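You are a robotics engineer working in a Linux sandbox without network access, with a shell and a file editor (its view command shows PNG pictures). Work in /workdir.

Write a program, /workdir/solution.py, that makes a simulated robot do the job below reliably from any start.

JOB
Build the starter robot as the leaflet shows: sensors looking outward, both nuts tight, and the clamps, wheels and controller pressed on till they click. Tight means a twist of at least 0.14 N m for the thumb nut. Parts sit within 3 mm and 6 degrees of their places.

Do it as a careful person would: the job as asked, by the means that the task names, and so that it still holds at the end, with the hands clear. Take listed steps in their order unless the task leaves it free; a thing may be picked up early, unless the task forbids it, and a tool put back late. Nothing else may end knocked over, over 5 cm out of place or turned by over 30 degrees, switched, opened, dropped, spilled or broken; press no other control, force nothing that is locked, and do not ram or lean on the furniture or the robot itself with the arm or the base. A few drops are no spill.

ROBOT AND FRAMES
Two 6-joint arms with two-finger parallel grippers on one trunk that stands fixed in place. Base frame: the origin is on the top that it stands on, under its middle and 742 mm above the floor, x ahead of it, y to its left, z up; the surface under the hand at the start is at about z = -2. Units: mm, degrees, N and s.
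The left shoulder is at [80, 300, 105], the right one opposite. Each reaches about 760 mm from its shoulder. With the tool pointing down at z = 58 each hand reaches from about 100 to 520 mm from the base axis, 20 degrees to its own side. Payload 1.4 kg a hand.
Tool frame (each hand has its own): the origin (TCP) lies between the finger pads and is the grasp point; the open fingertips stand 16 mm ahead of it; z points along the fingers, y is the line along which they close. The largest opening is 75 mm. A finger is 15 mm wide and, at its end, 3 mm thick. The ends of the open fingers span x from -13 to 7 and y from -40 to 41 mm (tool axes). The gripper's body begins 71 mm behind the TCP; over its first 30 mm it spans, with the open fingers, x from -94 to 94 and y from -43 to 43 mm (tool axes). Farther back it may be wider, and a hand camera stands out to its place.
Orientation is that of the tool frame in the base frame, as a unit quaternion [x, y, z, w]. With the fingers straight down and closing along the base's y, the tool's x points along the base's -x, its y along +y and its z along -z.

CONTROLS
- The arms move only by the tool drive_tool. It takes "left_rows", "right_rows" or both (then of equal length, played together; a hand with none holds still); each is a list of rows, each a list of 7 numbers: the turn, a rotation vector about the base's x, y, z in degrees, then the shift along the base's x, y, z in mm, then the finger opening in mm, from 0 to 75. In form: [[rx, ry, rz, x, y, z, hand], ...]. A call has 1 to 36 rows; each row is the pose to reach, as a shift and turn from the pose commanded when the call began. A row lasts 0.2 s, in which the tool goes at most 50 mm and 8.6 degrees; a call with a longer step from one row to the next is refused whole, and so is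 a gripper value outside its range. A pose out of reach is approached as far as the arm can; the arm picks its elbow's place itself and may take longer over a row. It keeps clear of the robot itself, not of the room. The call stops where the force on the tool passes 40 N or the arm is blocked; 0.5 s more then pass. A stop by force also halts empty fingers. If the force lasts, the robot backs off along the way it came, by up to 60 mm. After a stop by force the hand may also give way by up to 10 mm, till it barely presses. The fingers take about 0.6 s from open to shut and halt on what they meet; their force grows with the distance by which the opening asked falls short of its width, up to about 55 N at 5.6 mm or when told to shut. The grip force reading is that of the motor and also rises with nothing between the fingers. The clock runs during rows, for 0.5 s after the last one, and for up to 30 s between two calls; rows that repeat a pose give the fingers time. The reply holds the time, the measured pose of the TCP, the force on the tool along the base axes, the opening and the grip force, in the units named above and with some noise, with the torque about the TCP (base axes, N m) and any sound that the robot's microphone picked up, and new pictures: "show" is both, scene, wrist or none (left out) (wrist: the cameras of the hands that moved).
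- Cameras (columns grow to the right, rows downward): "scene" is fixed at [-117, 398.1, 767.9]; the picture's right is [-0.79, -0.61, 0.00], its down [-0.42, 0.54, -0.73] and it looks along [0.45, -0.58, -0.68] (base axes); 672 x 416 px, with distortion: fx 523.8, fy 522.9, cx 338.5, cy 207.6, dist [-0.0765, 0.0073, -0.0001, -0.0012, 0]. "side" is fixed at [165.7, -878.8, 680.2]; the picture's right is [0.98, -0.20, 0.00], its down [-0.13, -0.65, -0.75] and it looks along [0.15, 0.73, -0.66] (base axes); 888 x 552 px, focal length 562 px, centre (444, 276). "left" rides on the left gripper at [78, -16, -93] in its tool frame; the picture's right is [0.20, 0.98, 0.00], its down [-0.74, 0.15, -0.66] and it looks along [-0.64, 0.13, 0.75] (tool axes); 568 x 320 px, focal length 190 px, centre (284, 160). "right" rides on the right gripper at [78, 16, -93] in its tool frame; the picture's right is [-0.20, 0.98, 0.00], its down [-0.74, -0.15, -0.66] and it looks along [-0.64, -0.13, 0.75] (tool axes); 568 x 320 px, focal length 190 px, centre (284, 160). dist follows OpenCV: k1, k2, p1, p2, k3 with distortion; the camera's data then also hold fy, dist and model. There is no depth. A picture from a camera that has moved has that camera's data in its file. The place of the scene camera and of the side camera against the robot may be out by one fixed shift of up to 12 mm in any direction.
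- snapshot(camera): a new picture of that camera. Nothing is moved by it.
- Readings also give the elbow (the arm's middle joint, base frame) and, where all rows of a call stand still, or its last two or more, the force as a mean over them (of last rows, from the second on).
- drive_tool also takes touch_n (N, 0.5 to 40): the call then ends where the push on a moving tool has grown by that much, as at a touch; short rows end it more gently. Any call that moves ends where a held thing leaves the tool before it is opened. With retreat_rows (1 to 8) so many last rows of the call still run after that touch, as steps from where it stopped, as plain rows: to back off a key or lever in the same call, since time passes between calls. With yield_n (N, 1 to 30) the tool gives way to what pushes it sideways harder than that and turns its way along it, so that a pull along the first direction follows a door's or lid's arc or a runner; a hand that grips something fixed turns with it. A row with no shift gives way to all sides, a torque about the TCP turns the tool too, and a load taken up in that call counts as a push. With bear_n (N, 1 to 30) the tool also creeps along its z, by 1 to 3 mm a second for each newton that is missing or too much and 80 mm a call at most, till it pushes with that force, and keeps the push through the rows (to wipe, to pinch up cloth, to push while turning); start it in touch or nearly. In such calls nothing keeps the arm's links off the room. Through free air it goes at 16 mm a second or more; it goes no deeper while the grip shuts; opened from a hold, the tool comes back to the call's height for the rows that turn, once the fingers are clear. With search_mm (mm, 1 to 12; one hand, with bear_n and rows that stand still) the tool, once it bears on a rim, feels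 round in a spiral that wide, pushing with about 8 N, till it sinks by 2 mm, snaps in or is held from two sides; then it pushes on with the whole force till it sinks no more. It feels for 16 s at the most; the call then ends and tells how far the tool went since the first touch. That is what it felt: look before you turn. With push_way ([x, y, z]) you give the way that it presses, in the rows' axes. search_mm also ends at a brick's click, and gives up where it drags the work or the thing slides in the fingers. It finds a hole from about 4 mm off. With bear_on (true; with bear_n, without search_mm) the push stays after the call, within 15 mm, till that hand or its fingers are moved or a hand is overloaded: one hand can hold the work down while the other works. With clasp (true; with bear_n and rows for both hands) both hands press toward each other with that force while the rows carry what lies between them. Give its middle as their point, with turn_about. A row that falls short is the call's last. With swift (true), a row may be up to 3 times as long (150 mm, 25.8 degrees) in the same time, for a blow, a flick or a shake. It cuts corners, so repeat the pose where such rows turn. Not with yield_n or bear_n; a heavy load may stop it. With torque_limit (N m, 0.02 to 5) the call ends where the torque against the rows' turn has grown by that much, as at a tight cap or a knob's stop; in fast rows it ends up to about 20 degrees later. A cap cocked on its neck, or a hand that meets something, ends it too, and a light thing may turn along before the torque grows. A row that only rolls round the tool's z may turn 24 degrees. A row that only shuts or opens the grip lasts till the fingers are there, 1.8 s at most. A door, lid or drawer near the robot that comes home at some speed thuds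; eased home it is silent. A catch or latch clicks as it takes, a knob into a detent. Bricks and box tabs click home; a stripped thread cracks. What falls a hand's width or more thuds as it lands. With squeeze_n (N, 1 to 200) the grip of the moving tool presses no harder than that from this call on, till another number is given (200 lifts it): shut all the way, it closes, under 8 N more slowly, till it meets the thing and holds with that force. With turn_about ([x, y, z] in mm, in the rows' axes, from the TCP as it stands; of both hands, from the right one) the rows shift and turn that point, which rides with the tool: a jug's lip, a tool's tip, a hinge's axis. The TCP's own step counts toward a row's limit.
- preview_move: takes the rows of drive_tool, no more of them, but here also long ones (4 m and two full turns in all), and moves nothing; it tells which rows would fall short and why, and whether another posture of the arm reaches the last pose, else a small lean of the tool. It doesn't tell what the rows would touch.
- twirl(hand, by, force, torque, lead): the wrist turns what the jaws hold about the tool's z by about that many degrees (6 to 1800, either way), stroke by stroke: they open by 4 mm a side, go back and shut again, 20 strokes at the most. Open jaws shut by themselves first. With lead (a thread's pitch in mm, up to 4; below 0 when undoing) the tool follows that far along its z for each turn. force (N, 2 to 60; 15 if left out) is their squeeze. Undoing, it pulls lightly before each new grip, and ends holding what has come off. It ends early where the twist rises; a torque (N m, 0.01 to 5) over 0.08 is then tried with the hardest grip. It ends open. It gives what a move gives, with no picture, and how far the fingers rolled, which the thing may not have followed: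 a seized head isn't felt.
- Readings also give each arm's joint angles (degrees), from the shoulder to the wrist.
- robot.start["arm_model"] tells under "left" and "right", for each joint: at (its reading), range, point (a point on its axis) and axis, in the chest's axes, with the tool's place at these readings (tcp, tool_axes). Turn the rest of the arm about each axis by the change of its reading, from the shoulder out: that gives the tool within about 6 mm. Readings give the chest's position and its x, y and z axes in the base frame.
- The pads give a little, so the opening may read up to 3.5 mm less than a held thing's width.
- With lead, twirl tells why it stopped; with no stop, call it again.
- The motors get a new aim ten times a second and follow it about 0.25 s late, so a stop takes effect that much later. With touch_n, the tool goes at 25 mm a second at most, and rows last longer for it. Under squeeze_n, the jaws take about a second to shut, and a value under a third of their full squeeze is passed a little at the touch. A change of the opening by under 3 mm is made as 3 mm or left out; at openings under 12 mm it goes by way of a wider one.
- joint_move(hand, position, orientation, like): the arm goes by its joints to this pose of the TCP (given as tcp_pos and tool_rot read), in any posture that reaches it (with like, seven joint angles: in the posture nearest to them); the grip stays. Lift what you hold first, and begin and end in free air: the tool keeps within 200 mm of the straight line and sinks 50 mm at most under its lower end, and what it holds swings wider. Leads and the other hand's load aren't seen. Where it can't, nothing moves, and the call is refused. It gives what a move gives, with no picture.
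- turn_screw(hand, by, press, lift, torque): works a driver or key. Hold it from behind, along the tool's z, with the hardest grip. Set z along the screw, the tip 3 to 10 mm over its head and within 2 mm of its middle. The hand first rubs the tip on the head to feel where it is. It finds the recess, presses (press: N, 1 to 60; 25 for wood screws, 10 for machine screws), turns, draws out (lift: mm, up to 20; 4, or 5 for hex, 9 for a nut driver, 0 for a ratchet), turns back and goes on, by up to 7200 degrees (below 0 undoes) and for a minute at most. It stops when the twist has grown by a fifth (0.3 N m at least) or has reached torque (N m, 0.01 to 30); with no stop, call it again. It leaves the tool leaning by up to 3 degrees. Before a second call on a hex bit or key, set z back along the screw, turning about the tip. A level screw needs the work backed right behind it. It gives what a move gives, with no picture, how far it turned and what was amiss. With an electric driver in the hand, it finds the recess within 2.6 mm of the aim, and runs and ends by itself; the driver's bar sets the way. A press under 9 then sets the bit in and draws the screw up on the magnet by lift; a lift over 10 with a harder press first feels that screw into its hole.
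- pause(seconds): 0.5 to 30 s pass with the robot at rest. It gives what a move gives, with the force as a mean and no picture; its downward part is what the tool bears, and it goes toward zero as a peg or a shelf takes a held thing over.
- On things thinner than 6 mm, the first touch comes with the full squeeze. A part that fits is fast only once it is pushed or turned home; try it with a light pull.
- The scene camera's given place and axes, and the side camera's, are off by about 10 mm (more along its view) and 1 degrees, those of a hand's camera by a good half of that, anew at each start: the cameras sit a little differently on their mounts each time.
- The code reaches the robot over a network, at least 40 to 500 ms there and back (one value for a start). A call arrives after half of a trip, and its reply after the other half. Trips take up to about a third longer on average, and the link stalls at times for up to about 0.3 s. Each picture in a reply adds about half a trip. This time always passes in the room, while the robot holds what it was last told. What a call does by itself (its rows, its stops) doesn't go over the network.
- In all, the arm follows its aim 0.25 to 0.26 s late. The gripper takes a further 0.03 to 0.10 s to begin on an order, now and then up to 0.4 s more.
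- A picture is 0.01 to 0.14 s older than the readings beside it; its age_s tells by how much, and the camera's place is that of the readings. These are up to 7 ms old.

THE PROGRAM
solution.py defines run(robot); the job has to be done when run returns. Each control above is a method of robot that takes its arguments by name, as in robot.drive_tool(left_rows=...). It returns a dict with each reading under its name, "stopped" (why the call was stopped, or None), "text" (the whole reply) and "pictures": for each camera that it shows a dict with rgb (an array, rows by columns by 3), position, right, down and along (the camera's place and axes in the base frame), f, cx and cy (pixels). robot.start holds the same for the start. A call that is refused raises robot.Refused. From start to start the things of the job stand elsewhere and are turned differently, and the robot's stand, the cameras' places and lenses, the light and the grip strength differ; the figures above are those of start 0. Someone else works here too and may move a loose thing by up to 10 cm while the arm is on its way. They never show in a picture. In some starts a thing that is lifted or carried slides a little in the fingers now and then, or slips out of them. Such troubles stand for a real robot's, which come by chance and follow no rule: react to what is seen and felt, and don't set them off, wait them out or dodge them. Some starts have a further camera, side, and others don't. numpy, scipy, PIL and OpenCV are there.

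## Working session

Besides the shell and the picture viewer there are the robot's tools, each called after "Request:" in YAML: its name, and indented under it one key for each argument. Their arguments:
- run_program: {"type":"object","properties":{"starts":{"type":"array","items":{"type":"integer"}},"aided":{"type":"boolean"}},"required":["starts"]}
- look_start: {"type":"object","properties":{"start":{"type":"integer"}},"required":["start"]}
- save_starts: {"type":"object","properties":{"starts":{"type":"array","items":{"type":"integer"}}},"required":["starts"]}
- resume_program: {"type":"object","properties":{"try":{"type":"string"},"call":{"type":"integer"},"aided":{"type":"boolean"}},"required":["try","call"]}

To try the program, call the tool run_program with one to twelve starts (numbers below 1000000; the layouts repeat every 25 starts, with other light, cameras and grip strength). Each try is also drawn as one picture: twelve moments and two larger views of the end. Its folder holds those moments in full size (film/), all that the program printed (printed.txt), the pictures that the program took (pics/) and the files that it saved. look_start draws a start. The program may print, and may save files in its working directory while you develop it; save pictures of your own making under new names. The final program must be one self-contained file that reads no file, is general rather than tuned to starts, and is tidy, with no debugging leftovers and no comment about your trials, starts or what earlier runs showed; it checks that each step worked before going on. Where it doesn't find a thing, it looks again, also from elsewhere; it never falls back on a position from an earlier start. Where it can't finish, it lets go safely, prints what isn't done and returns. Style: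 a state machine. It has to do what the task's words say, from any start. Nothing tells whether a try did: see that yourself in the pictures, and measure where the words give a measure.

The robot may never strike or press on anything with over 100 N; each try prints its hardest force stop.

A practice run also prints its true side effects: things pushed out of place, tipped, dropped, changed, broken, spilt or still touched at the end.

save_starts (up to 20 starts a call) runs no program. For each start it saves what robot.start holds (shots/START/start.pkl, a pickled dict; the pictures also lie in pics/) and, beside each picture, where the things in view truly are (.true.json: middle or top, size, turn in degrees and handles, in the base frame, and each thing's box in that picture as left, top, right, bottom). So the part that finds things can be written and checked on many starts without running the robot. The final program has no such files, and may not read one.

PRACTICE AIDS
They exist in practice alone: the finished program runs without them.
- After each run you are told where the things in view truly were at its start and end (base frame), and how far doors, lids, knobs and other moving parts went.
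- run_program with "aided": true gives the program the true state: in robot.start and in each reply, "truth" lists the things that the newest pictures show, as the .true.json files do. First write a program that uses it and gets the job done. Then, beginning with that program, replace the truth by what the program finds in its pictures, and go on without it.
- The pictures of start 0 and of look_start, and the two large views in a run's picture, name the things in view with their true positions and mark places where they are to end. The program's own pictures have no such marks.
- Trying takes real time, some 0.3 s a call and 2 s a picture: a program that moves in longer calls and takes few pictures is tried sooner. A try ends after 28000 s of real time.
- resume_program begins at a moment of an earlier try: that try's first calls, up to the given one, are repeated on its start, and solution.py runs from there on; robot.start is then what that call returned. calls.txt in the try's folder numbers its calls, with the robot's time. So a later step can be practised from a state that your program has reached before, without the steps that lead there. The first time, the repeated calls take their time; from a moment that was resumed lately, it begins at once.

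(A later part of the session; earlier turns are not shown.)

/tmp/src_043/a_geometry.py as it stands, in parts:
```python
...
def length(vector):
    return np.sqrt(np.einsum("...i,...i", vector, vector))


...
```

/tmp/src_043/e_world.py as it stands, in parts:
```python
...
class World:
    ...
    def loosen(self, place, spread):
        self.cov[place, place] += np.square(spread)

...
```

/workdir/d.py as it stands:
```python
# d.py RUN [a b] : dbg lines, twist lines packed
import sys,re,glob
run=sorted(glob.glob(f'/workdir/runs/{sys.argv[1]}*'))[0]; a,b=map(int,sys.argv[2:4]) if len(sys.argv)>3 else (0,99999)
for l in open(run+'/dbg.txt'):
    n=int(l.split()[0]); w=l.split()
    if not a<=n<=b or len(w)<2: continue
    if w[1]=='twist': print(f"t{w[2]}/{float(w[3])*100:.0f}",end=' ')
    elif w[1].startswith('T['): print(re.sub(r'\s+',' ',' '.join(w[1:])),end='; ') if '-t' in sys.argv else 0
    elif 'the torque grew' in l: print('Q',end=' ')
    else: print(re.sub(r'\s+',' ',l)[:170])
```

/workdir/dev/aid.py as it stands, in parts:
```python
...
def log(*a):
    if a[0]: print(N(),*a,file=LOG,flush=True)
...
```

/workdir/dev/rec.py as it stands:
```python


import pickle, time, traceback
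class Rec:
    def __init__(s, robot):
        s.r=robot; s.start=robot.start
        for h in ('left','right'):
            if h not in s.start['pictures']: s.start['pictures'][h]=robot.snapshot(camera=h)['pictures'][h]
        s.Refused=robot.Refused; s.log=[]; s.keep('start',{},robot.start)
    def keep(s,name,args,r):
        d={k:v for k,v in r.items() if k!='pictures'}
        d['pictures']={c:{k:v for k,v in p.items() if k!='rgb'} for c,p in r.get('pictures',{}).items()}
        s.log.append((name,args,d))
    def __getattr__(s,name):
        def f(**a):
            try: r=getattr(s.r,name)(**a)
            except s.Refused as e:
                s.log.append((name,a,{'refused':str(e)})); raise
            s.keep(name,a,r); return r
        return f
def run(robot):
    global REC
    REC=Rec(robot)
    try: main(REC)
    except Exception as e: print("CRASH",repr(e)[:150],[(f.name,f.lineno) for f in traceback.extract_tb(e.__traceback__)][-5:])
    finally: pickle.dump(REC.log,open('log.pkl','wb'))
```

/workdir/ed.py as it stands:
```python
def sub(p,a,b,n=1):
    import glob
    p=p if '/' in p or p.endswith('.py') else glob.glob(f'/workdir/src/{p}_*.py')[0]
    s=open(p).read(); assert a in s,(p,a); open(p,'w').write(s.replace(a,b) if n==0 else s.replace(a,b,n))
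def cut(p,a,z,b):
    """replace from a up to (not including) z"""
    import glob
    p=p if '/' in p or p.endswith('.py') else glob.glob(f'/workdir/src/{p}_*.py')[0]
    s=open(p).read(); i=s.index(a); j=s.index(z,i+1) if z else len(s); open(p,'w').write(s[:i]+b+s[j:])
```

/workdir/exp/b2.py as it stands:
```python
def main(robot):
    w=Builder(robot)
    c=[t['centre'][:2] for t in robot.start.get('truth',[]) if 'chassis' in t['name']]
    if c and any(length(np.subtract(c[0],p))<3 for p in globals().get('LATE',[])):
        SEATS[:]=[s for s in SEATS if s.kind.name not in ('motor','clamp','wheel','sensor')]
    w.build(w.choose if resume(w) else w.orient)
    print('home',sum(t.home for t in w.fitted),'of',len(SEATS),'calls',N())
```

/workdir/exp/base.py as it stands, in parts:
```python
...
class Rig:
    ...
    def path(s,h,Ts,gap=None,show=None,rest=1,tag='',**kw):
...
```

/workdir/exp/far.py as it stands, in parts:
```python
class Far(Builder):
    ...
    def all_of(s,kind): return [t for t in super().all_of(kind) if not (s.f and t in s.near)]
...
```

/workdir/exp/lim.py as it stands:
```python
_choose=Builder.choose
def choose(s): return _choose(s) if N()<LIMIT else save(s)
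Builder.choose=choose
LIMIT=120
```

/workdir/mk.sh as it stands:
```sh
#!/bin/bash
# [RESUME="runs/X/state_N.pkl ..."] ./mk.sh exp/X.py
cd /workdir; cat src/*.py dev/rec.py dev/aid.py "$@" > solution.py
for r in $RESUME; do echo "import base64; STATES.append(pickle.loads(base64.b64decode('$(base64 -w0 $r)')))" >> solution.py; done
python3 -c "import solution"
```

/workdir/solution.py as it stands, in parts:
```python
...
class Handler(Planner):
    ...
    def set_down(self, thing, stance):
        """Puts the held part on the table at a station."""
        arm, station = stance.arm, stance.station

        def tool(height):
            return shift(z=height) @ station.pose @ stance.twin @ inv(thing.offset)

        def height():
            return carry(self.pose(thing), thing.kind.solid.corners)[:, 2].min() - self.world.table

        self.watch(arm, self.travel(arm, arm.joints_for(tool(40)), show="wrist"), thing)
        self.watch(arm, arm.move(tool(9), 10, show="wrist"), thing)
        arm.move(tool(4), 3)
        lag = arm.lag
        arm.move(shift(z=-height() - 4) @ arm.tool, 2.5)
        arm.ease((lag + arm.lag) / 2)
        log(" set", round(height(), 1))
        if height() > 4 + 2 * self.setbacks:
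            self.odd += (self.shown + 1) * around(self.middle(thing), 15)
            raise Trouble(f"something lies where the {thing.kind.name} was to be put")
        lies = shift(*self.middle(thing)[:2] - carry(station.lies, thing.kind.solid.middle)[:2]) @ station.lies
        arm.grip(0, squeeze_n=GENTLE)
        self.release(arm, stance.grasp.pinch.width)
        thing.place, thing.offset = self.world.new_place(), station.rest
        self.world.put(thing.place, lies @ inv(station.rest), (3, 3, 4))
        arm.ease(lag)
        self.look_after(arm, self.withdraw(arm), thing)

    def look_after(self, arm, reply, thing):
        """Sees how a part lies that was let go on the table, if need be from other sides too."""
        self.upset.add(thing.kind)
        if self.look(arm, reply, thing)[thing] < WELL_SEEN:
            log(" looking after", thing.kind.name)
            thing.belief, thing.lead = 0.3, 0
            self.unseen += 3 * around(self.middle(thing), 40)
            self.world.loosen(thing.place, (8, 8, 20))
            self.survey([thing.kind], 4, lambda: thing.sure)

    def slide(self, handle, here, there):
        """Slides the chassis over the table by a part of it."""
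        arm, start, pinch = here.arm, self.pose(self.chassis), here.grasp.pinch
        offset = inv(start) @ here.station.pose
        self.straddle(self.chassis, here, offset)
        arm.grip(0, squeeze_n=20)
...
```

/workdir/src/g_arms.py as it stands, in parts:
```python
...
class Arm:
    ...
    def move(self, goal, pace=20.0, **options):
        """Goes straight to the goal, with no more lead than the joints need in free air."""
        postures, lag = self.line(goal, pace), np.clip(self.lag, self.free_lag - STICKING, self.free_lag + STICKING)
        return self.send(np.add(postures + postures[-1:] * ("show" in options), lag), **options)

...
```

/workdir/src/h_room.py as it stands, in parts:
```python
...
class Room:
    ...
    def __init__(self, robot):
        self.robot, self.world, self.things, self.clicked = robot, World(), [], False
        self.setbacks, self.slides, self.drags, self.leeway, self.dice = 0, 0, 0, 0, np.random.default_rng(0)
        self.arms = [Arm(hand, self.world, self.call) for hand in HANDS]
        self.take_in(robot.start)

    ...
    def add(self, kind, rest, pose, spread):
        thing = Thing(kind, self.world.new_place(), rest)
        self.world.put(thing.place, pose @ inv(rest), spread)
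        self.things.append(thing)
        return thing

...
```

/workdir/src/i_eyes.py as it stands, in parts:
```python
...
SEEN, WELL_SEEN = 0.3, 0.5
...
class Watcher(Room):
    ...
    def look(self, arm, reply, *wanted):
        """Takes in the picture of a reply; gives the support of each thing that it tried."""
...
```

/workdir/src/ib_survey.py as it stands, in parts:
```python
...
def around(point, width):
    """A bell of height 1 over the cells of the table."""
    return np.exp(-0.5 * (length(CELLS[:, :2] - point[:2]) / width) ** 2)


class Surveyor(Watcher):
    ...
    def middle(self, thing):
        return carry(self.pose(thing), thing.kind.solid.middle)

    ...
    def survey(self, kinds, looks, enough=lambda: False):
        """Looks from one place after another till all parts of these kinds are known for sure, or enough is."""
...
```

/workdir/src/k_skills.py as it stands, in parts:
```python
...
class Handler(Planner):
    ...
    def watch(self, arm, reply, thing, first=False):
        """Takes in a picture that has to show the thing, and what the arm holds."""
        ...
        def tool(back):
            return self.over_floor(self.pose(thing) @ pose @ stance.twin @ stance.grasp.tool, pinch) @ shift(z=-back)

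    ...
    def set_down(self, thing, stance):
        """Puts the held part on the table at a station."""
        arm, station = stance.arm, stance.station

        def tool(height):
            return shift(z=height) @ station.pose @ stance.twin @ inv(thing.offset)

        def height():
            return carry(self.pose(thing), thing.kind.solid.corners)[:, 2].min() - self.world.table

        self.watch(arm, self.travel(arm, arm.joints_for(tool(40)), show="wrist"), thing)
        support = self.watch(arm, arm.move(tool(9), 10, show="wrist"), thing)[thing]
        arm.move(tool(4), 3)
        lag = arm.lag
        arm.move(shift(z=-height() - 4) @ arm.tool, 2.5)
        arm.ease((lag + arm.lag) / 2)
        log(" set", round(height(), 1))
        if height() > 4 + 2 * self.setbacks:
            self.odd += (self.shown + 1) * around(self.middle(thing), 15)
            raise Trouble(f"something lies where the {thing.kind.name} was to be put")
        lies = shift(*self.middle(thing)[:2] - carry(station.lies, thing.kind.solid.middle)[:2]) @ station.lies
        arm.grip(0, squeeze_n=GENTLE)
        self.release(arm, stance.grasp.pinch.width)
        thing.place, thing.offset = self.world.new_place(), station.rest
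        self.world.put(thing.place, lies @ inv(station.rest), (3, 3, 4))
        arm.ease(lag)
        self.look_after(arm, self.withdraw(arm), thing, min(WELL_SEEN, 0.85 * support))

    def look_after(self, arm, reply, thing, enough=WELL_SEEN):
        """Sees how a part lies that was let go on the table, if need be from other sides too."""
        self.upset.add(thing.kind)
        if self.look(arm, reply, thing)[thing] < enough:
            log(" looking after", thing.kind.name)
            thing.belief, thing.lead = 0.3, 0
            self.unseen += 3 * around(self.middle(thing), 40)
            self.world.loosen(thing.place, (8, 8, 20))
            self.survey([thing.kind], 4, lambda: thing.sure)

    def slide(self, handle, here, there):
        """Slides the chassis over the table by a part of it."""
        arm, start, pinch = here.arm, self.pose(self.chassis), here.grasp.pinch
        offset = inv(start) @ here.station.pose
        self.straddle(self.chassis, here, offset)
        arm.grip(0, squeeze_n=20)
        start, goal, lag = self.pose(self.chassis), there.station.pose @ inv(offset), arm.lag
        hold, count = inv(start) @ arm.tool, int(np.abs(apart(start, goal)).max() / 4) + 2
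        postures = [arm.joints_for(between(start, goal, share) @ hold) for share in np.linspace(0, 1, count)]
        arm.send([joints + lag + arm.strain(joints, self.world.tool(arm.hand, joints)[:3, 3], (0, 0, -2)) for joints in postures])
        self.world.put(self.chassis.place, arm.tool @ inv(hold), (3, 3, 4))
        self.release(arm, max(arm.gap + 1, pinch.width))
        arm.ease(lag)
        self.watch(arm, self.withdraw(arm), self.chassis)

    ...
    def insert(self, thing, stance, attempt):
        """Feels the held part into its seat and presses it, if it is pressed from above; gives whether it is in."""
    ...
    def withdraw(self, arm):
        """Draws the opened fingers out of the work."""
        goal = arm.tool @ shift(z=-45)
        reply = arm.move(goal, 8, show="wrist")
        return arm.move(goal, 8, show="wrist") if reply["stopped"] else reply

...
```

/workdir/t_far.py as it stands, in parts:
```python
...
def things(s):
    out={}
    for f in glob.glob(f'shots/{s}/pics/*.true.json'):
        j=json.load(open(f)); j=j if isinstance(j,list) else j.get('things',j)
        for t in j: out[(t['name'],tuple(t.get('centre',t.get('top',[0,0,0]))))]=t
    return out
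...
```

```bash
cd /workdir && cat > /tmp/e1.py <<'EOF'
import sys; sys.path.insert(0,'/workdir')
from ed import *
sub('k','''        support = self.watch(arm, arm.move(tool(9), 10, show="wrist"), thing)[thing]''','''        self.watch(arm, arm.move(tool(9), 10, show="wrist"), thing)''')
sub('k',"self.look_after(arm, self.withdraw(arm), thing, min(WELL_SEEN, 0.85 * support))","self.look_after(arm, self.withdraw(arm), thing)")
cut('k','    def look_after','    def slide','''    def look_after(self, arm, reply, thing):
        """Sees how a part lies that was let go on the table, if need be from other sides too."""
        self.upset.add(thing.kind)
        support = self.look(arm, reply, thing)[thing]
        if support < WELL_SEEN:
            log(" looking after", thing.kind.name)
            thing.belief, thing.lead = 0.3, 0
            self.unseen += 3 * around(self.middle(thing), 40)
            self.world.loosen(thing.place, (8, 8, 20))
            self.survey([thing.kind], 4, lambda: thing.sure)
            if support > SEEN and all(length(self.middle(other) - self.middle(thing)) > 45 for other in self.all_of(thing.kind)):
                thing.belief = 0.5
                self.things.append(thing)

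''')
sub('h',"self.setbacks, self.slides, self.drags, self.leeway, self.dice = 0, 0, 0, 0, np.random.default_rng(0)","self.setbacks = self.slides = self.drags = self.stops = self.leeway = 0\n        self.dice = np.random.default_rng(0)")
EOF
python3 /tmp/e1.py; echo "LIMIT=2000" > /tmp/lim2.py; ./mk.sh exp/b2.py exp/lim.py /tmp/lim2.py && rm -rf /tmp/src_045 && cp -r src /tmp/src_045
```

```text
(no output)
```

Request:
run_program:
  starts: [1,3,5,10,11,12,15,16,17,18,21,23]
  aided: true

```text
start 1: the program ran to its end; ended at 2309 s after 1114 calls; force stops 0; side effects: none; picture: runs/045_start1/film.png
truly, at the start (base frame, mm): robot chassis middle [362.0, -198.0, 16.0], turned 55.0 degrees; square motor middle [255.0, -91.0, -1.0], turned 155.0 degrees; square motor middle [436.0, -287.0, -1.0], turned 127.0 degrees; spacer middle [257.0, -266.0, 3.0], turned 68.0 degrees; spacer middle [619.0, -419.0, 3.0], turned -83.0 degrees; spacer middle [203.0, -226.0, 3.0], turned 150.0 degrees; spacer middle [506.0, -339.0, 3.0], turned 157.0 degrees; deck board middle [325.0, -8.0, 8.0], turned -74.0 degrees; yellow battery middle [105.0, -87.0, -1.0], turned -60.0 degrees; wall sensor middle [508.0, -398.0, 5.0], turned 38.0 degrees; wall sensor middle [279.0, -402.0, 5.0], turned -67.0 degrees; wall sensor middle [459.0, -232.0, 5.0], turned -59.0 degrees; motor clamp middle [173.0, 59.0, -2.0], turned 70.0 degrees; drive wheel middle [200.0, 2.0, 15.0], turned -63.0 degrees; thumb nut middle [241.0, -319.0, -1.0], turned -29.0 degrees; motor clamp middle [404.0, -111.0, -2.0], turned -149.0 degrees
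truly, at the end (base frame, mm): robot chassis middle [268.0, -127.0, 16.0], turned 160.0 degrees; square motor middle [287.0, -163.0, 11.0], turned -24.0 degrees; square motor middle [228.0, -141.0, 11.0], turned -23.0 degrees; spacer middle [281.0, -184.0, 15.0], turned 42.0 degrees; spacer middle [219.0, -161.0, 15.0], turned -29.0 degrees; spacer middle [241.0, -124.0, 15.0], turned 152.0 degrees; spacer middle [289.0, -142.0, 15.0], turned -36.0 degrees; deck board middle [257.0, -153.0, 32.0], turned 160.0 degrees; yellow battery middle [274.0, -110.0, 12.0], turned -20.0 degrees; wall sensor middle [287.0, -76.0, 18.0], turned 160.0 degrees; wall sensor middle [251.0, -74.0, 19.0], turned -155.0 degrees; wall sensor middle [315.0, -97.0, 17.0], turned 114.0 degrees; motor clamp middle [281.0, -161.0, 13.0], turned 158.0 degrees; drive wheel middle [309.0, -171.0, 11.0], turned 67.0 degrees; thumb nut middle [282.0, -184.0, 37.0], turned -108.0 degrees; motor clamp middle [236.0, -144.0, 13.0], turned -23.0 degrees
The starter robot is built.
home 18 of 18 calls 1114

start 3: the program ran to its end; ended at 2406 s after 1086 calls; force stops 0; side effects: none; picture: runs/045_start3/film.png
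truly, at the start (base frame, mm): robot chassis middle [250.0, 204.0, 18.0], turned -133.0 degrees; square motor middle [426.0, 199.0, 1.0], turned 75.0 degrees; square motor middle [166.0, 135.0, 1.0], turned 36.0 degrees; spacer middle [533.0, 371.0, 5.0], turned -61.0 degrees; spacer middle [116.0, 4.0, 5.0], turned -22.0 degrees; spacer middle [525.0, 96.0, 5.0], turned -92.0 degrees; spacer middle [266.0, 82.0, 5.0], turned -146.0 degrees; deck board middle [532.0, 232.0, 10.0], turned -115.0 degrees; yellow battery middle [619.0, 367.0, 1.0], turned 102.0 degrees; wall sensor middle [429.0, 110.0, 7.0], turned -35.0 degrees; wall sensor middle [209.0, -140.0, 7.0], turned -100.0 degrees; wall sensor middle [450.0, 155.0, 7.0], turned 73.0 degrees; motor clamp middle [346.0, 91.0, 0.0], turned 129.0 degrees; drive wheel middle [344.0, 347.0, 17.0], turned -147.0 degrees; thumb nut middle [317.0, 130.0, 1.0], turned -40.0 degrees; motor clamp middle [356.0, 246.0, 0.0], turned 180.0 degrees
truly, at the end (base frame, mm): robot chassis middle [306.0, 79.0, 18.0], turned 11.0 degrees; square motor middle [332.0, 112.0, 13.0], turned 16.0 degrees; square motor middle [270.0, 100.0, 13.0], turned 6.0 degrees; spacer middle [264.0, 120.0, 17.0], turned 49.0 degrees; spacer middle [330.0, 90.0, 17.0], turned -152.0 degrees; spacer middle [279.0, 80.0, 17.0], turned -28.0 degrees; spacer middle [329.0, 133.0, 17.0], turned -76.0 degrees; deck board middle [300.0, 105.0, 34.0], turned 12.0 degrees; yellow battery middle [310.0, 61.0, 14.0], turned -170.0 degrees; wall sensor middle [282.0, 29.0, 19.0], turned -34.0 degrees; wall sensor middle [317.0, 25.0, 19.0], turned 11.0 degrees; wall sensor middle [347.0, 42.0, 19.0], turned 56.0 degrees; drive wheel middle [354.0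, 116.0, 13.0], turned 89.0 degrees; thumb nut middle [329.0, 133.0, 39.0], turned 3.0 degrees; motor clamp middle [324.0, 110.0, 15.0], turned -167.0 degrees; drive wheel middle [248.0, 95.0, 13.0], turned -67.0 degrees
The starter robot is built.
home 18 of 18 calls 1086

start 5: the program ran to its end; ended at 2211 s after 1008 calls; force stops 0; side effects: none; picture: runs/045_start5/film.png
truly, at the start (base frame, mm): robot chassis middle [355.0, -165.0, 15.0], turned -107.0 degrees; square motor middle [184.0, -159.0, -1.0], turned 57.0 degrees; square motor middle [138.0, -239.0, -1.0], turned 85.0 degrees; spacer middle [94.0, 32.0, 3.0], turned 137.0 degrees; spacer middle [349.0, -579.0, 3.0], turned 168.0 degrees; spacer middle [236.0, -145.0, 3.0], turned -7.0 degrees; spacer middle [226.0, -306.0, 3.0], turned 65.0 degrees; deck board middle [324.0, -12.0, 8.0], turned -110.0 degrees; yellow battery middle [156.0, 71.0, -2.0], turned 62.0 degrees; wall sensor middle [142.0, -474.0, 5.0], turned -117.0 degrees; wall sensor middle [388.0, -603.0, 5.0], turned 163.0 degrees; wall sensor middle [220.0, -382.0, 5.0], turned 167.0 degrees; motor clamp middle [153.0, -24.0, -2.0], turned 56.0 degrees; drive wheel middle [122.0, -86.0, 15.0], turned -69.0 degrees; thumb nut middle [265.0, -335.0, -2.0], turned 144.0 degrees; motor clamp middle [235.0, -216.0, -2.0], turned -164.0 degrees
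truly, at the end (base frame, mm): robot chassis middle [328.0, -145.0, 15.0], turned -169.0 degrees; square motor middle [365.0, -166.0, 11.0], turned 6.0 degrees; square motor middle [303.0, -178.0, 11.0], turned 17.0 degrees; spacer middle [304.0, -156.0, 15.0], turned -36.0 degrees; spacer middle [370.0, -186.0, 15.0], turned 111.0 degrees; spacer middle [306.0, -199.0, 15.0], turned -106.0 degrees; spacer middle [355.0, -146.0, 15.0], turned -131.0 degrees; deck board middle [334.0, -172.0, 32.0], turned -170.0 degrees; yellow battery middle [325.0, -128.0, 11.0], turned 11.0 degrees; wall sensor middle [287.0, -108.0, 18.0], turned -124.0 degrees; wall sensor middle [352.0, -95.0, 17.0], turned 146.0 degrees; wall sensor middle [317.0, -91.0, 17.0], turned -168.0 degrees; motor clamp middle [310.0, -176.0, 12.0], turned -169.0 degrees; drive wheel middle [387.0, -161.0, 11.0], turned 99.0 degrees; thumb nut middle [370.0, -186.0, 37.0], turned 33.0 degrees; motor clamp middle [357.0, -167.0, 12.0], turned 11.0 degrees
The starter robot is built.
home 18 of 18 calls 1008

start 10: the program ran to its end; ended at 3210 s after 1608 calls; force stops 0; side effects: none; picture: runs/045_start10/film.png
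truly, at the start (base frame, mm): robot chassis middle [410.0, -25.0, 16.0], turned 165.0 degrees; square motor middle [217.0, -128.0, -1.0], turned 147.0 degrees; square motor middle [332.0, -262.0, -1.0], turned 143.0 degrees; spacer middle [529.0, -134.0, 3.0], turned 153.0 degrees; spacer middle [636.0, -313.0, 3.0], turned 175.0 degrees; spacer middle [116.0, 157.0, 3.0], turned -103.0 degrees; spacer middle [338.0, -186.0, 3.0], turned -112.0 degrees; deck board middle [259.0, 79.0, 8.0], turned -19.0 degrees; yellow battery middle [228.0, -23.0, -1.0], turned -147.0 degrees; wall sensor middle [323.0, -108.0, 5.0], turned -1.0 degrees; wall sensor middle [436.0, -176.0, 5.0], turned -9.0 degrees; wall sensor middle [480.0, -104.0, 5.0], turned 104.0 degrees; motor clamp middle [402.0, -275.0, -2.0], turned 49.0 degrees; drive wheel middle [175.0, 31.0, 15.0], turned -69.0 degrees; thumb nut middle [263.0, -232.0, -1.0], turned 61.0 degrees; motor clamp middle [297.0, -63.0, -2.0], turned 143.0 degrees
truly, at the end (base frame, mm): robot chassis middle [398.0, -31.0, 16.0], turned 165.0 degrees; square motor middle [361.0, -49.0, 11.0], turned -114.0 degrees; square motor middle [421.0, -66.0, 11.0], turned 84.0 degrees; spacer middle [371.0, -30.0, 15.0], turned -137.0 degrees; spacer middle [353.0, -69.0, 15.0], turned -119.0 degrees; spacer middle [421.0, -44.0, 15.0], turned -31.0 degrees; spacer middle [417.0, -87.0, 15.0], turned -166.0 degrees; deck board middle [391.0, -58.0, 32.0], turned 164.0 degrees; yellow battery middle [403.0, -14.0, 10.0], turned 165.0 degrees; wall sensor middle [442.0, 3.0, 17.0], turned 120.0 degrees; wall sensor middle [377.0, 20.0, 17.0], turned -150.0 degrees; wall sensor middle [412.0, 22.0, 17.0], turned 165.0 degrees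; motor clamp middle [414.0, -64.0, 13.0], turned 165.0 degrees; drive wheel middle [339.0, -43.0, 11.0], turned -107.0 degrees; thumb nut middle [417.0, -86.0, 37.0], turned 54.0 degrees; motor clamp middle [368.0, -51.0, 13.0], turned -15.0 degrees
Stopped because the controller does not come to lie right. Not done: controller.
home 17 of 18 calls 1608

start 11: the program ran to its end; ended at 2236 s after 1066 calls; force stops 0; side effects: none; picture: runs/045_start11/film.png
truly, at the start (base frame, mm): robot chassis middle [286.0, 73.0, 16.0], turned -83.0 degrees; square motor middle [237.0, 164.0, -1.0], turned 104.0 degrees; square motor middle [274.0, -61.0, -1.0], turned 83.0 degrees; spacer middle [300.0, 151.0, 3.0], turned -128.0 degrees; spacer middle [162.0, -224.0, 3.0], turned -113.0 degrees; spacer middle [146.0, 41.0, 3.0], turned 160.0 degrees; spacer middle [383.0, -38.0, 3.0], turned 116.0 degrees; deck board middle [344.0, 268.0, 8.0], turned -95.0 degrees; yellow battery middle [404.0, 141.0, -1.0], turned -109.0 degrees; wall sensor middle [175.0, -146.0, 5.0], turned -10.0 degrees; wall sensor middle [182.0, -2.0, 5.0], turned 16.0 degrees; wall sensor middle [362.0, -333.0, 5.0], turned -63.0 degrees; motor clamp middle [464.0, -50.0, -2.0], turned -62.0 degrees; drive wheel middle [251.0, 298.0, 15.0], turned -77.0 degrees; thumb nut middle [479.0, -217.0, -1.0], turned -42.0 degrees; motor clamp middle [182.0, 142.0, -2.0], turned -122.0 degrees
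truly, at the end (base frame, mm): robot chassis middle [260.0, -48.0, 16.0], turned -180.0 degrees; square motor middle [292.0, -75.0, 11.0], turned -81.0 degrees; square motor middle [229.0, -76.0, 11.0], turned -90.0 degrees; spacer middle [228.0, -97.0, 15.0], turned 148.0 degrees; spacer middle [286.0, -55.0, 15.0], turned -69.0 degrees; spacer middle [234.0, -55.0, 15.0], turned -62.0 degrees; spacer middle [293.0, -97.0, 15.0], turned 111.0 degrees; deck board middle [260.0, -75.0, 32.0], turned 180.0 degrees; yellow battery middle [260.0, -31.0, 11.0], turned -180.0 degrees; wall sensor middle [260.0, 6.0, 18.0], turned -180.0 degrees; wall sensor middle [294.0, -4.0, 18.0], turned 136.0 degrees; wall sensor middle [227.0, -4.0, 17.0], turned -134.0 degrees; motor clamp middle [284.0, -76.0, 13.0], turned 1.0 degrees; drive wheel middle [206.0, -76.0, 11.0], turned 92.0 degrees; thumb nut middle [293.0, -97.0, 37.0], turned -28.0 degrees; motor clamp middle [236.0, -76.0, 13.0], turned -179.0 degrees
solution.py:683: RuntimeWarning: invalid value encountered in arccos
  return np.arccos(min(max(np.trace(pose @ twin) for twin in self.twins) / 2 - 1, 1)) / RAD
The starter robot is built.
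home 18 of 18 calls 1066

start 12: the program ran to its end; ended at 2804 s after 1053 calls; force stops 0; side effects: none; picture: runs/045_start12/film.png
truly, at the start (base frame, mm): robot chassis middle [318.0, 98.0, 17.0], turned 170.0 degrees; square motor middle [103.0, 185.0, 0.0], turned 75.0 degrees; square motor middle [87.0, 64.0, 0.0], turned 135.0 degrees; spacer middle [234.0, 1.0, 4.0], turned 143.0 degrees; spacer middle [277.0, 204.0, 4.0], turned 19.0 degrees; spacer middle [158.0, 46.0, 4.0], turned -34.0 degrees; spacer middle [343.0, -85.0, 4.0], turned -18.0 degrees; deck board middle [305.0, 367.0, 9.0], turned -79.0 degrees; yellow battery middle [221.0, 432.0, 0.0], turned 43.0 degrees; wall sensor middle [224.0, 82.0, 6.0], turned -173.0 degrees; wall sensor middle [266.0, -273.0, 6.0], turned 101.0 degrees; wall sensor middle [239.0, -165.0, 6.0], turned 157.0 degrees; motor clamp middle [181.0, 152.0, -1.0], turned -155.0 degrees; drive wheel middle [213.0, 280.0, 16.0], turned -111.0 degrees; thumb nut middle [434.0, -273.0, 0.0], turned -7.0 degrees; motor clamp middle [127.0, -141.0, -1.0], turned 150.0 degrees
truly, at the end (base frame, mm): robot chassis middle [337.0, -170.0, 20.0], turned 123.0 degrees; square motor middle [296.0, -159.0, 18.0], turned 19.0 degrees; square motor middle [331.0, -211.0, 18.0], turned -144.0 degrees; spacer middle [346.0, -195.0, 20.0], turned -13.0 degrees; spacer middle [279.0, -169.0, 24.0], turned -155.0 degrees; spacer middle [315.0, -224.0, 23.0], turned 13.0 degrees; spacer middle [317.0, -151.0, 21.0], turned 45.0 degrees; deck board middle [316.0, -183.0, 45.0], turned 123.0 degrees; yellow battery middle [351.0, -161.0, 15.0], turned -57.0 degrees; wall sensor middle [355.0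, -118.0, 20.0], turned 169.0 degrees; wall sensor middle [392.0, -174.0, 18.0], turned 79.0 degrees; wall sensor middle [383.0, -140.0, 18.0], turned 123.0 degrees; motor clamp middle [327.0, -205.0, 19.0], turned 124.0 degrees; drive wheel middle [344.0, -230.0, 18.0], turned 36.0 degrees; thumb nut middle [434.0, -273.0, 0.0], turned -7.0 degrees; motor clamp middle [301.0, -165.0, 20.0], turned 124.0 degrees
Stopped because no deck was found. Not done: deck, nut, nut, controller.
home 14 of 18 calls 1053

start 15: the program ran to its end; ended at 1212 s after 546 calls; force stops 0; side effects: none; picture: runs/045_start15/film.png
truly, at the start (base frame, mm): robot chassis middle [338.0, 32.0, 16.0], turned -118.0 degrees; square motor middle [244.0, -110.0, 0.0], turned 155.0 degrees; square motor middle [391.0, -95.0, 0.0], turned 109.0 degrees; spacer middle [318.0, 195.0, 4.0], turned 124.0 degrees; spacer middle [251.0, -271.0, 4.0], turned -79.0 degrees; spacer middle [198.0, 44.0, 4.0], turned -119.0 degrees; spacer middle [233.0, -26.0, 4.0], turned -1.0 degrees; deck board middle [209.0, 140.0, 9.0], turned -37.0 degrees; yellow battery middle [146.0, -29.0, -1.0], turned 95.0 degrees; wall sensor middle [528.0, -94.0, 6.0], turned -171.0 degrees; wall sensor middle [267.0, -229.0, 6.0], turned -161.0 degrees; wall sensor middle [639.0, -196.0, 6.0], turned 27.0 degrees; motor clamp middle [269.0, 175.0, -1.0], turned -36.0 degrees; drive wheel middle [177.0, -86.0, 15.0], turned -50.0 degrees; thumb nut middle [422.0, -41.0, -1.0], turned 78.0 degrees; motor clamp middle [172.0, -158.0, -1.0], turned -128.0 degrees
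truly, at the end (base frame, mm): robot chassis middle [343.0, 37.0, 16.0], turned -116.0 degrees; square motor middle [354.0, -4.0, 12.0], turned -115.0 degrees; square motor middle [382.0, 53.0, 12.0], turned -78.0 degrees; spacer middle [318.0, 195.0, 4.0], turned 124.0 degrees; spacer middle [251.0, -271.0, 4.0], turned -79.0 degrees; spacer middle [198.0, 44.0, 4.0], turned -119.0 degrees; spacer middle [233.0, -26.0, 4.0], turned -1.0 degrees; deck board middle [209.0, 140.0, 9.0], turned -37.0 degrees; yellow battery middle [327.0, 44.0, 11.0], turned 64.0 degrees; wall sensor middle [279.0, -26.0, -3.0], turned 67.0 degrees; wall sensor middle [294.0, 60.0, 18.0], turned -115.0 degrees; wall sensor middle [289.0, 25.0, 18.0], turned -71.0 degrees; motor clamp middle [358.0, 3.0, 13.0], turned -114.0 degrees; drive wheel middle [391.0, 73.0, 12.0], turned 154.0 degrees; thumb nut middle [422.0, -41.0, -1.0], turned 78.0 degrees; motor clamp middle [378.0, 46.0, 13.0], turned -115.0 degrees
Stopped because no hand can take the sensor. Not done: sensor, spacer, spacer, spacer, spacer, deck, nut, nut, controller.
home 9 of 18 calls 546

start 16: the program ran to its end; ended at 2866 s after 1563 calls; force stops 0; side effects: none; picture: runs/045_start16/film.png
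truly, at the start (base frame, mm): robot chassis middle [336.0, 90.0, 16.0], turned -85.0 degrees; square motor middle [317.0, 220.0, 0.0], turned 95.0 degrees; square motor middle [209.0, -57.0, 0.0], turned 93.0 degrees; spacer middle [247.0, 77.0, 4.0], turned 98.0 degrees; spacer middle [342.0, -99.0, 4.0], turned -141.0 degrees; spacer middle [487.0, 23.0, 4.0], turned -92.0 degrees; spacer middle [262.0, 171.0, 4.0], turned -62.0 degrees; deck board middle [447.0, 355.0, 9.0], turned -111.0 degrees; yellow battery middle [286.0, 298.0, -1.0], turned 62.0 degrees; wall sensor middle [265.0, -219.0, 6.0], turned 90.0 degrees; wall sensor middle [236.0, 42.0, 6.0], turned -77.0 degrees; wall sensor middle [472.0, 79.0, 6.0], turned 82.0 degrees; motor clamp middle [307.0, -13.0, -1.0], turned -169.0 degrees; drive wheel middle [209.0, 258.0, 15.0], turned -74.0 degrees; thumb nut middle [450.0, -184.0, -1.0], turned 165.0 degrees; motor clamp middle [433.0, 68.0, -1.0], turned 165.0 degrees
truly, at the end (base frame, mm): robot chassis middle [354.0, 201.0, 16.0], turned 19.0 degrees; square motor middle [316.0, 218.0, 12.0], turned -166.0 degrees; square motor middle [375.0, 238.0, 12.0], turned 127.0 degrees; spacer middle [307.0, 237.0, 15.0], turned -174.0 degrees; spacer middle [327.0, 199.0, 15.0], turned 175.0 degrees; spacer middle [376.0, 216.0, 15.0], turned -4.0 degrees; spacer middle [370.0, 258.0, 15.0], turned 10.0 degrees; deck board middle [345.0, 227.0, 32.0], turned 19.0 degrees; yellow battery middle [360.0, 185.0, 11.0], turned 19.0 degrees; wall sensor middle [337.0, 149.0, 18.0], turned -27.0 degrees; wall sensor middle [400.0, 170.0, 18.0], turned 63.0 degrees; wall sensor middle [373.0, 151.0, 19.0], turned 18.0 degrees; motor clamp middle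 [368.0, 235.0, 13.0], turned 17.0 degrees; drive wheel middle [397.0, 245.0, 12.0], turned 108.0 degrees; thumb nut middle [308.0, 237.0, 37.0], turned -94.0 degrees; motor clamp middle [323.0, 220.0, 13.0], turned -161.0 degrees
The starter robot is built.
home 18 of 18 calls 1563

start 17: the program ran to its end; ended at 3107 s after 1520 calls; force stops 0; side effects: none; picture: runs/045_start17/film.png
truly, at the start (base frame, mm): robot chassis middle [262.0, 109.0, 19.0], turned 130.0 degrees; square motor middle [329.0, 241.0, 2.0], turned 56.0 degrees; square motor middle [103.0, 133.0, 2.0], turned 22.0 degrees; spacer middle [353.0, 198.0, 6.0], turned -26.0 degrees; spacer middle [388.0, 238.0, 6.0], turned -8.0 degrees; spacer middle [272.0, 272.0, 6.0], turned 88.0 degrees; spacer middle [350.0, 141.0, 6.0], turned 76.0 degrees; deck board middle [577.0, 182.0, 11.0], turned -143.0 degrees; yellow battery middle [406.0, 20.0, 2.0], turned -82.0 degrees; wall sensor middle [379.0, 170.0, 8.0], turned -97.0 degrees; wall sensor middle [5.0, -182.0, 8.0], turned -123.0 degrees; wall sensor middle [110.0, -35.0, 8.0], turned 97.0 degrees; motor clamp middle [226.0, -82.0, 1.0], turned -64.0 degrees; drive wheel middle [509.0, 236.0, 18.0], turned -132.0 degrees; thumb nut middle [497.0, 62.0, 2.0], turned -144.0 degrees; motor clamp middle [225.0, -16.0, 1.0], turned -49.0 degrees
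truly, at the end (base frame, mm): robot chassis middle [312.0, 85.0, 19.0], turned 21.0 degrees; square motor middle [332.0, 122.0, 14.0], turned 53.0 degrees; square motor middle [273.0, 99.0, 14.0], turned 15.0 degrees; spacer middle [326.0, 142.0, 18.0], turned 157.0 degrees; spacer middle [286.0, 81.0, 18.0], turned 16.0 degrees; spacer middle [334.0, 101.0, 18.0], turned -41.0 degrees; spacer middle [264.0, 118.0, 18.0], turned -17.0 degrees; deck board middle [303.0, 110.0, 35.0], turned 21.0 degrees; yellow battery middle [318.0, 69.0, 14.0], turned -159.0 degrees; wall sensor middle [359.0, 56.0, 20.0], turned 65.0 degrees; wall sensor middle [297.0, 32.0, 20.0], turned -24.0 degrees; wall sensor middle [332.0, 34.0, 20.0], turned 21.0 degrees; motor clamp middle [325.0, 119.0, 16.0], turned -160.0 degrees; drive wheel middle [353.0, 130.0, 14.0], turned 104.0 degrees; thumb nut middle [326.0, 142.0, 40.0], turned 62.0 degrees; motor clamp middle [280.0, 102.0, 16.0], turned -158.0 degrees
The starter robot is built.
home 18 of 18 calls 1520

start 18: the program ran to its end; ended at 2390 s after 1229 calls; force stops 0; side effects: none; picture: runs/045_start18/film.png
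truly, at the start (base frame, mm): robot chassis middle [128.0, -138.0, 19.0], turned -126.0 degrees; square motor middle [316.0, 168.0, 2.0], turned 57.0 degrees; square motor middle [229.0, 52.0, 2.0], turned 114.0 degrees; spacer middle [204.0, 351.0, 6.0], turned -3.0 degrees; spacer middle [396.0, -48.0, 6.0], turned 133.0 degrees; spacer middle [155.0, 106.0, 6.0], turned -58.0 degrees; spacer middle [278.0, 253.0, 6.0], turned 46.0 degrees; deck board middle [437.0, 354.0, 11.0], turned -86.0 degrees; yellow battery middle [487.0, 199.0, 2.0], turned -157.0 degrees; wall sensor middle [458.0, 57.0, 8.0], turned 139.0 degrees; wall sensor middle [439.0, -117.0, 8.0], turned 167.0 degrees; wall sensor middle [354.0, 70.0, 8.0], turned -96.0 degrees; motor clamp middle [515.0, 318.0, 1.0], turned 127.0 degrees; drive wheel middle [281.0, 314.0, 18.0], turned -97.0 degrees; thumb nut middle [400.0, 95.0, 2.0], turned 157.0 degrees; motor clamp middle [379.0, 200.0, 1.0], turned 76.0 degrees
truly, at the end (base frame, mm): robot chassis middle [222.0, -97.0, 19.0], turned 174.0 degrees; square motor middle [250.0, -128.0, 14.0], turned -88.0 degrees; square motor middle [188.0, -121.0, 14.0], turned 75.0 degrees; spacer middle [184.0, -141.0, 18.0], turned -113.0 degrees; spacer middle [247.0, -106.0, 18.0], turned -179.0 degrees; spacer middle [196.0, -101.0, 18.0], turned -169.0 degrees; deck board middle [220.0, -124.0, 35.0], turned 173.0 degrees; yellow battery middle [224.0, -79.0, 14.0], turned 174.0 degrees; wall sensor middle [260.0, -57.0, 20.0], turned 128.0 degrees; wall sensor middle [228.0, -43.0, 20.0], turned 175.0 degrees; motor clamp middle [243.0, -127.0, 16.0], turned 174.0 degrees; drive wheel middle [273.0, -130.0, 14.0], turned -96.0 degrees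; thumb nut middle [250.0, -149.0, 40.0], turned 39.0 degrees; motor clamp middle [195.0, -121.0, 16.0], turned -7.0 degrees; drive wheel middle [166.0, -118.0, 14.0], turned 83.0 degrees; thumb nut middle [184.0, -141.0, 40.0], turned 107.0 degrees
The starter robot is built.
home 18 of 18 calls 1229

start 21: the program ran to its end; ended at 2150 s after 1134 calls; force stops 0; side effects: none; picture: runs/045_start21/film.png
truly, at the start (base frame, mm): robot chassis middle [322.0, 91.0, 23.0], turned -133.0 degrees; square motor middle [289.0, 273.0, 7.0], turned 35.0 degrees; square motor middle [279.0, 4.0, 7.0], turned 80.0 degrees; spacer middle [362.0, 309.0, 11.0], turned 139.0 degrees; spacer middle [252.0, 41.0, 11.0], turned 108.0 degrees; spacer middle [390.0, -51.0, 11.0], turned 24.0 degrees; spacer middle [257.0, 298.0, 11.0], turned -36.0 degrees; deck board middle [581.0, 208.0, 16.0], turned -153.0 degrees; yellow battery middle [519.0, 107.0, 6.0], turned 76.0 degrees; wall sensor middle [387.0, 148.0, 13.0], turned -110.0 degrees; wall sensor middle [475.0, 189.0, 13.0], turned -166.0 degrees; wall sensor middle [104.0, 13.0, 13.0], turned -153.0 degrees; motor clamp middle [403.0, 215.0, 6.0], turned 102.0 degrees; drive wheel middle [490.0, 265.0, 22.0], turned -159.0 degrees; thumb nut middle [434.0, 122.0, 6.0], turned -27.0 degrees; motor clamp middle [269.0, 184.0, 6.0], turned -56.0 degrees
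truly, at the end (base frame, mm): robot chassis middle [307.0, 40.0, 23.0], turned 178.0 degrees; square motor middle [337.0, 11.0, 19.0], turned -7.0 degrees; square motor middle [274.0, 13.0, 19.0], turned 3.0 degrees; spacer middle [338.0, -9.0, 23.0], turned 69.0 degrees; spacer middle [272.0, -8.0, 23.0], turned 50.0 degrees; spacer middle [281.0, 34.0, 23.0], turned 40.0 degrees; spacer middle [332.0, 33.0, 23.0], turned -132.0 degrees; deck board middle [306.0, 12.0, 40.0], turned 178.0 degrees; yellow battery middle [307.0, 57.0, 18.0], turned 178.0 degrees; wall sensor middle [274.0, 85.0, 25.0], turned -137.0 degrees; wall sensor middle [341.0, 83.0, 27.0], turned 134.0 degrees; wall sensor middle [308.0, 95.0, 25.0], turned 178.0 degrees; motor clamp middle [282.0, 13.0, 20.0], turned -180.0 degrees; drive wheel middle [359.0, 11.0, 19.0], turned -92.0 degrees; thumb nut middle [338.0, -10.0, 44.0], turned 125.0 degrees; motor clamp middle [330.0, 12.0, 20.0], turned 177.0 degrees
The starter robot is built.
home 18 of 18 calls 1134

start 23: the program ran to its end; ended at 3927 s after 1206 calls; force stops 0; side effects: none; picture: runs/045_start23/film.png
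truly, at the start (base frame, mm): robot chassis middle [385.0, 118.0, 19.0], turned 13.0 degrees; square motor middle [294.0, 103.0, 3.0], turned 90.0 degrees; square motor middle [381.0, -97.0, 3.0], turned 76.0 degrees; spacer middle [318.0, -106.0, 7.0], turned 14.0 degrees; spacer middle [152.0, -184.0, 7.0], turned -84.0 degrees; spacer middle [147.0, 182.0, 7.0], turned 44.0 degrees; spacer middle [491.0, 146.0, 7.0], turned 127.0 degrees; deck board middle [436.0, 280.0, 12.0], turned -119.0 degrees; yellow battery middle [157.0, 235.0, 2.0], turned 76.0 degrees; wall sensor middle [474.0, -60.0, 9.0], turned 13.0 degrees; wall sensor middle [364.0, -16.0, 9.0], turned -149.0 degrees; wall sensor middle [266.0, -165.0, 9.0], turned 117.0 degrees; motor clamp middle [287.0, -1.0, 2.0], turned 27.0 degrees; drive wheel middle [245.0, 130.0, 19.0], turned -114.0 degrees; thumb nut middle [96.0, -188.0, 2.0], turned -163.0 degrees; motor clamp middle [225.0, -158.0, 2.0], turned -144.0 degrees
truly, at the end (base frame, mm): robot chassis middle [392.0, 89.0, 19.0], turned 13.0 degrees; square motor middle [355.0, 109.0, 15.0], turned -170.0 degrees; square motor middle [417.0, 123.0, 15.0], turned -50.0 degrees; spacer middle [349.0, 129.0, 19.0], turned 58.0 degrees; spacer middle [416.0, 101.0, 19.0], turned 177.0 degrees; spacer middle [414.0, 144.0, 19.0], turned 129.0 degrees; spacer middle [366.0, 90.0, 19.0], turned 44.0 degrees; deck board middle [386.0, 116.0, 36.0], turned 13.0 degrees; yellow battery middle [396.0, 73.0, 15.0], turned -167.0 degrees; wall sensor middle [435.0, 54.0, 21.0], turned 59.0 degrees; wall sensor middle [369.0, 39.0, 21.0], turned -32.0 degrees; wall sensor middle [405.0, 36.0, 21.0], turned 13.0 degrees; motor clamp middle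 [363.0, 111.0, 16.0], turned 13.0 degrees; drive wheel middle [438.0, 128.0, 15.0], turned 104.0 degrees; thumb nut middle [96.0, -188.0, 2.0], turned -163.0 degrees; motor clamp middle [409.0, 121.0, 16.0], turned 14.0 degrees
Stopped because no nut was found. Not done: nut, controller.
home 16 of 18 calls 1206
```

```bash
cd /workdir && for s in 1 3 5 11 16 17 18 21; do echo "== $s"; python3 d.py 045_start$s | grep "TROUBLE\|slide\|> stop" | cut -c1-150 | head -24; done
```

```text
== 1
38 TROUBLE Lost('the motor is not where it was') [('take', 2490), ('pick', 2002), ('straddle', 1993), ('watch', 1983)] 
208 TROUBLE Awkward('something is in the way of the wheel') [('deliver', 2495), ('fit', 2253), ('line_up', 2160)] 
210 TROUBLE Trouble('the chassis cannot be brought to a handier place') [('shift_chassis', 2519), ('plan_slide', 1898)] 
235 TROUBLE Awkward('no hand gets at the place of the wheel') [('choose', 2700), ('choose', 2468), ('plan', 1949)] 
237 slide right [ 0. 0. 90. -15. 15. 0.] 31 1 4 
764 TROUBLE Awkward('the two hands have no room at the nut') [('fasten', 2532), ('screw_down', 2396)] 
764 slide right [ 0. 0. 30. -30. 60. 0.] 6 3 5 
774 TROUBLE Awkward('the two hands have no room at the nut') [('fasten', 2532), ('screw_down', 2396)] 
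774 slide right [ 0. 0. -15. -15. 15. 0.] 3 5 6 
== 3
641 TROUBLE Awkward('the two hands have no room at the nut') [('fasten', 2532), ('screw_down', 2396)] 
641 slide left [ 0. 0. 105. 60. -105. 0.] 58 4 7 
653 TROUBLE Awkward('the two hands have no room at the nut') [('fasten', 2532), ('screw_down', 2396)] 
653 slide left [ 0. 0. 45. 0. 0. 0.] 4 0 1 
1066 TROUBLE Lost('the chassis is not where it was') [('deliver', 2495), ('fit', 2250), ('watch', 1983)] 
== 5
858 TROUBLE Awkward('the two hands have no room at the nut') [('fasten', 2532), ('screw_down', 2396)] 
858 slide left [ 0. 0. -60. 0. -0. 0.] 19 2 7 
973 TROUBLE Lost('the controller is not where it was') [('take', 2490), ('pick', 2002), ('straddle', 1996), ('watch', 1983)] 
== 11
281 TROUBLE Awkward('no hand gets at the place of the wheel') [('choose', 2700), ('choose', 2468), ('plan', 1949)] 
283 slide left [ -0. -0. -105. -15. -120. 0.] 20 0 4 
496 TROUBLE Lost('the spacer is not where it was') [('take', 2490), ('pick', 2002), ('straddle', 1994), ('watch', 1983)] 
== 16
47 TROUBLE Lost('the motor is not where it was') [('take', 2490), ('pick', 2002), ('straddle', 1993), ('watch', 1983)] 
268 TROUBLE Trouble('the clamp does not go in') [('deliver', 2495), ('fit', 2255)] 
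380 TROUBLE Trouble('the clamp does not go in') [('deliver', 2495), ('fit', 2255)] 
609 TROUBLE Awkward('no hand gets at the place of the sensor') [('choose', 2700), ('choose', 2468), ('plan', 1949)] 
611 slide left [ 0. 0. 75. -45. -15. 0.] 16 0 2 
745 TROUBLE Unhandy('no hand can take the spacer') [('choose', 2700), ('choose', 2468), ('plan', 1957)] 
747 TROUBLE Lost('the spacer is not where it was') [('draw_near', 2524), ('drag', 2103), ('straddle', 1993), ('watch', 1983)] 
764 TROUBLE Lost('the chassis is not where it was') [('deliver', 2495), ('fit', 2250), ('watch', 1983)] 
830 TROUBLE Lost('the deck is not where it was') [('take', 2490), ('pick', 2012)] 
844 TROUBLE Lost('the deck is not where it was') [('take', 2490), ('pick', 2012)] 
856 TROUBLE Lost('the deck is not where it was') [('take', 2490), ('pick', 2012)] 
972 TROUBLE Awkward('something is in the way of the deck') [('deliver', 2495), ('fit', 2253), ('line_up', 2160)] 
974 slide right [ 0. 0. 0. 90. -15. 0.] 8 12 22 
996 TROUBLE Awkward('something is in the way of the deck') [('deliver', 2495), ('fit', 2253), ('line_up', 2160)] 
998 slide right [ 0. 0. 15. 0. -15. 0.] 11 6 13 
1118 TROUBLE Trouble('the deck does not go in') [('deliver', 2495), ('fit', 2255)] 
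1200 TROUBLE Awkward('the two hands have no room at the nut') [('fasten', 2532), ('screw_down', 2396)] 
1200 slide left [ 0. 0. 15. 0. -15. 0.] 7 4 5 
== 17
3 TROUBLE Trouble('the right arm did not arrive') [('orient', 2450), ('leave_leaflet', 1523), ('follow', 1143)] 
134 TROUBLE Trouble('the right arm cannot get out of the way') [('take', 2490), ('pick', 2002), ('straddle', 1993), ('travel', 1111)] 
136 TROUBLE Trouble('the right arm cannot get out of the way') [('take', 2490), ('pick', 2002), ('straddle', 1993), ('travel', 1111)] 
136 TROUBLE Trouble('the right arm cannot get out of the way') [('take', 2490), ('pick', 2002), ('straddle', 1993), ('travel', 1111)] 
157 TROUBLE Trouble('the right arm cannot get out of the way') [('take', 2490), ('pick', 2002), ('straddle', 1993), ('travel', 1111)] 
159 TROUBLE Trouble('the right arm cannot get out of the way') [('take', 2490), ('pick', 2002), ('straddle', 1993), ('travel', 1111)] 
171 TROUBLE Trouble('the right arm cannot get out of the way') [('deliver', 2495), ('fit', 2250), ('travel', 1111), ('make_way', 1127)] 
218 TROUBLE Trouble('the wheel faces the other way') [('take', 2490), ('pick', 2002), ('straddle', 1993), ('watch', 1980)] 
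417 TROUBLE Trouble('no sensor was found') [('seek_part', 2486)] 
429 TROUBLE Lost('the sensor is not where it was') [('take', 2490), ('pick', 2002), ('straddle', 1996), ('watch', 1983)] 
542 TROUBLE Lost('the spacer is not where it was') [('take', 2490), ('pick', 2002), ('straddle', 1993), ('watch', 1983)] 
667 > stopped in row 5 (left hand): the held thing left the tool; the commanded pose is now the measured one 
667 TROUBLE Lost('the nut is not where it was') [('deliver', 2495), ('fit', 2250), ('travel', 1112), ('follow', 1135)] 
690 TROUBLE Awkward('the two hands have no room at the nut') [('fasten', 2532), ('screw_down', 2396)] 
690 slide left [ -0. -0. -105. 60. -15. 0.] 23 0 3 
1120 TROUBLE Trouble('the nut does not go in') [('deliver', 2495), ('fit', 2255)] 
1201 TROUBLE Trouble('the nut does not go in') [('deliver', 2495), ('fit', 2255)] 
1306 TROUBLE Trouble('the nut does not go in') [('deliver', 2495), ('fit', 2255)] 
== 18
315 TROUBLE Trouble('something keeps the fingers from the chassis') [('fasten', 2532), ('squeeze_on', 2292), ('straddle', 1998)] 
329 TROUBLE Trouble('something keeps the fingers from the chassis') [('fasten', 2532), ('squeeze_on', 2292), ('straddle', 1998)] 
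463 TROUBLE Trouble('the sensor is not fast') [('fasten', 2534)] 
484 TROUBLE Trouble('something keeps the fingers from the sensor') [('take', 2490), ('pick', 2002), ('straddle', 1998)] 
813 TROUBLE Awkward('the two hands have no room at the nut') [('fasten', 2532), ('screw_down', 2396)] 
813 slide right [ 0. 0. -60. 105. 45. 0.] 23 1 3 
== 21
248 TROUBLE Awkward('no hand gets at the place of the wheel') [('choose', 2700), ('choose', 2468), ('plan', 1949)] 
250 slide left [ 0. 0. -15. 0. -30. 0.] 20 8 9 
887 TROUBLE Awkward('the two hands have no room at the nut') [('fasten', 2532), ('screw_down', 2396)] 
887 slide right [ 0. 0. -30. -15. -30. 0.] 6 0 1 
```

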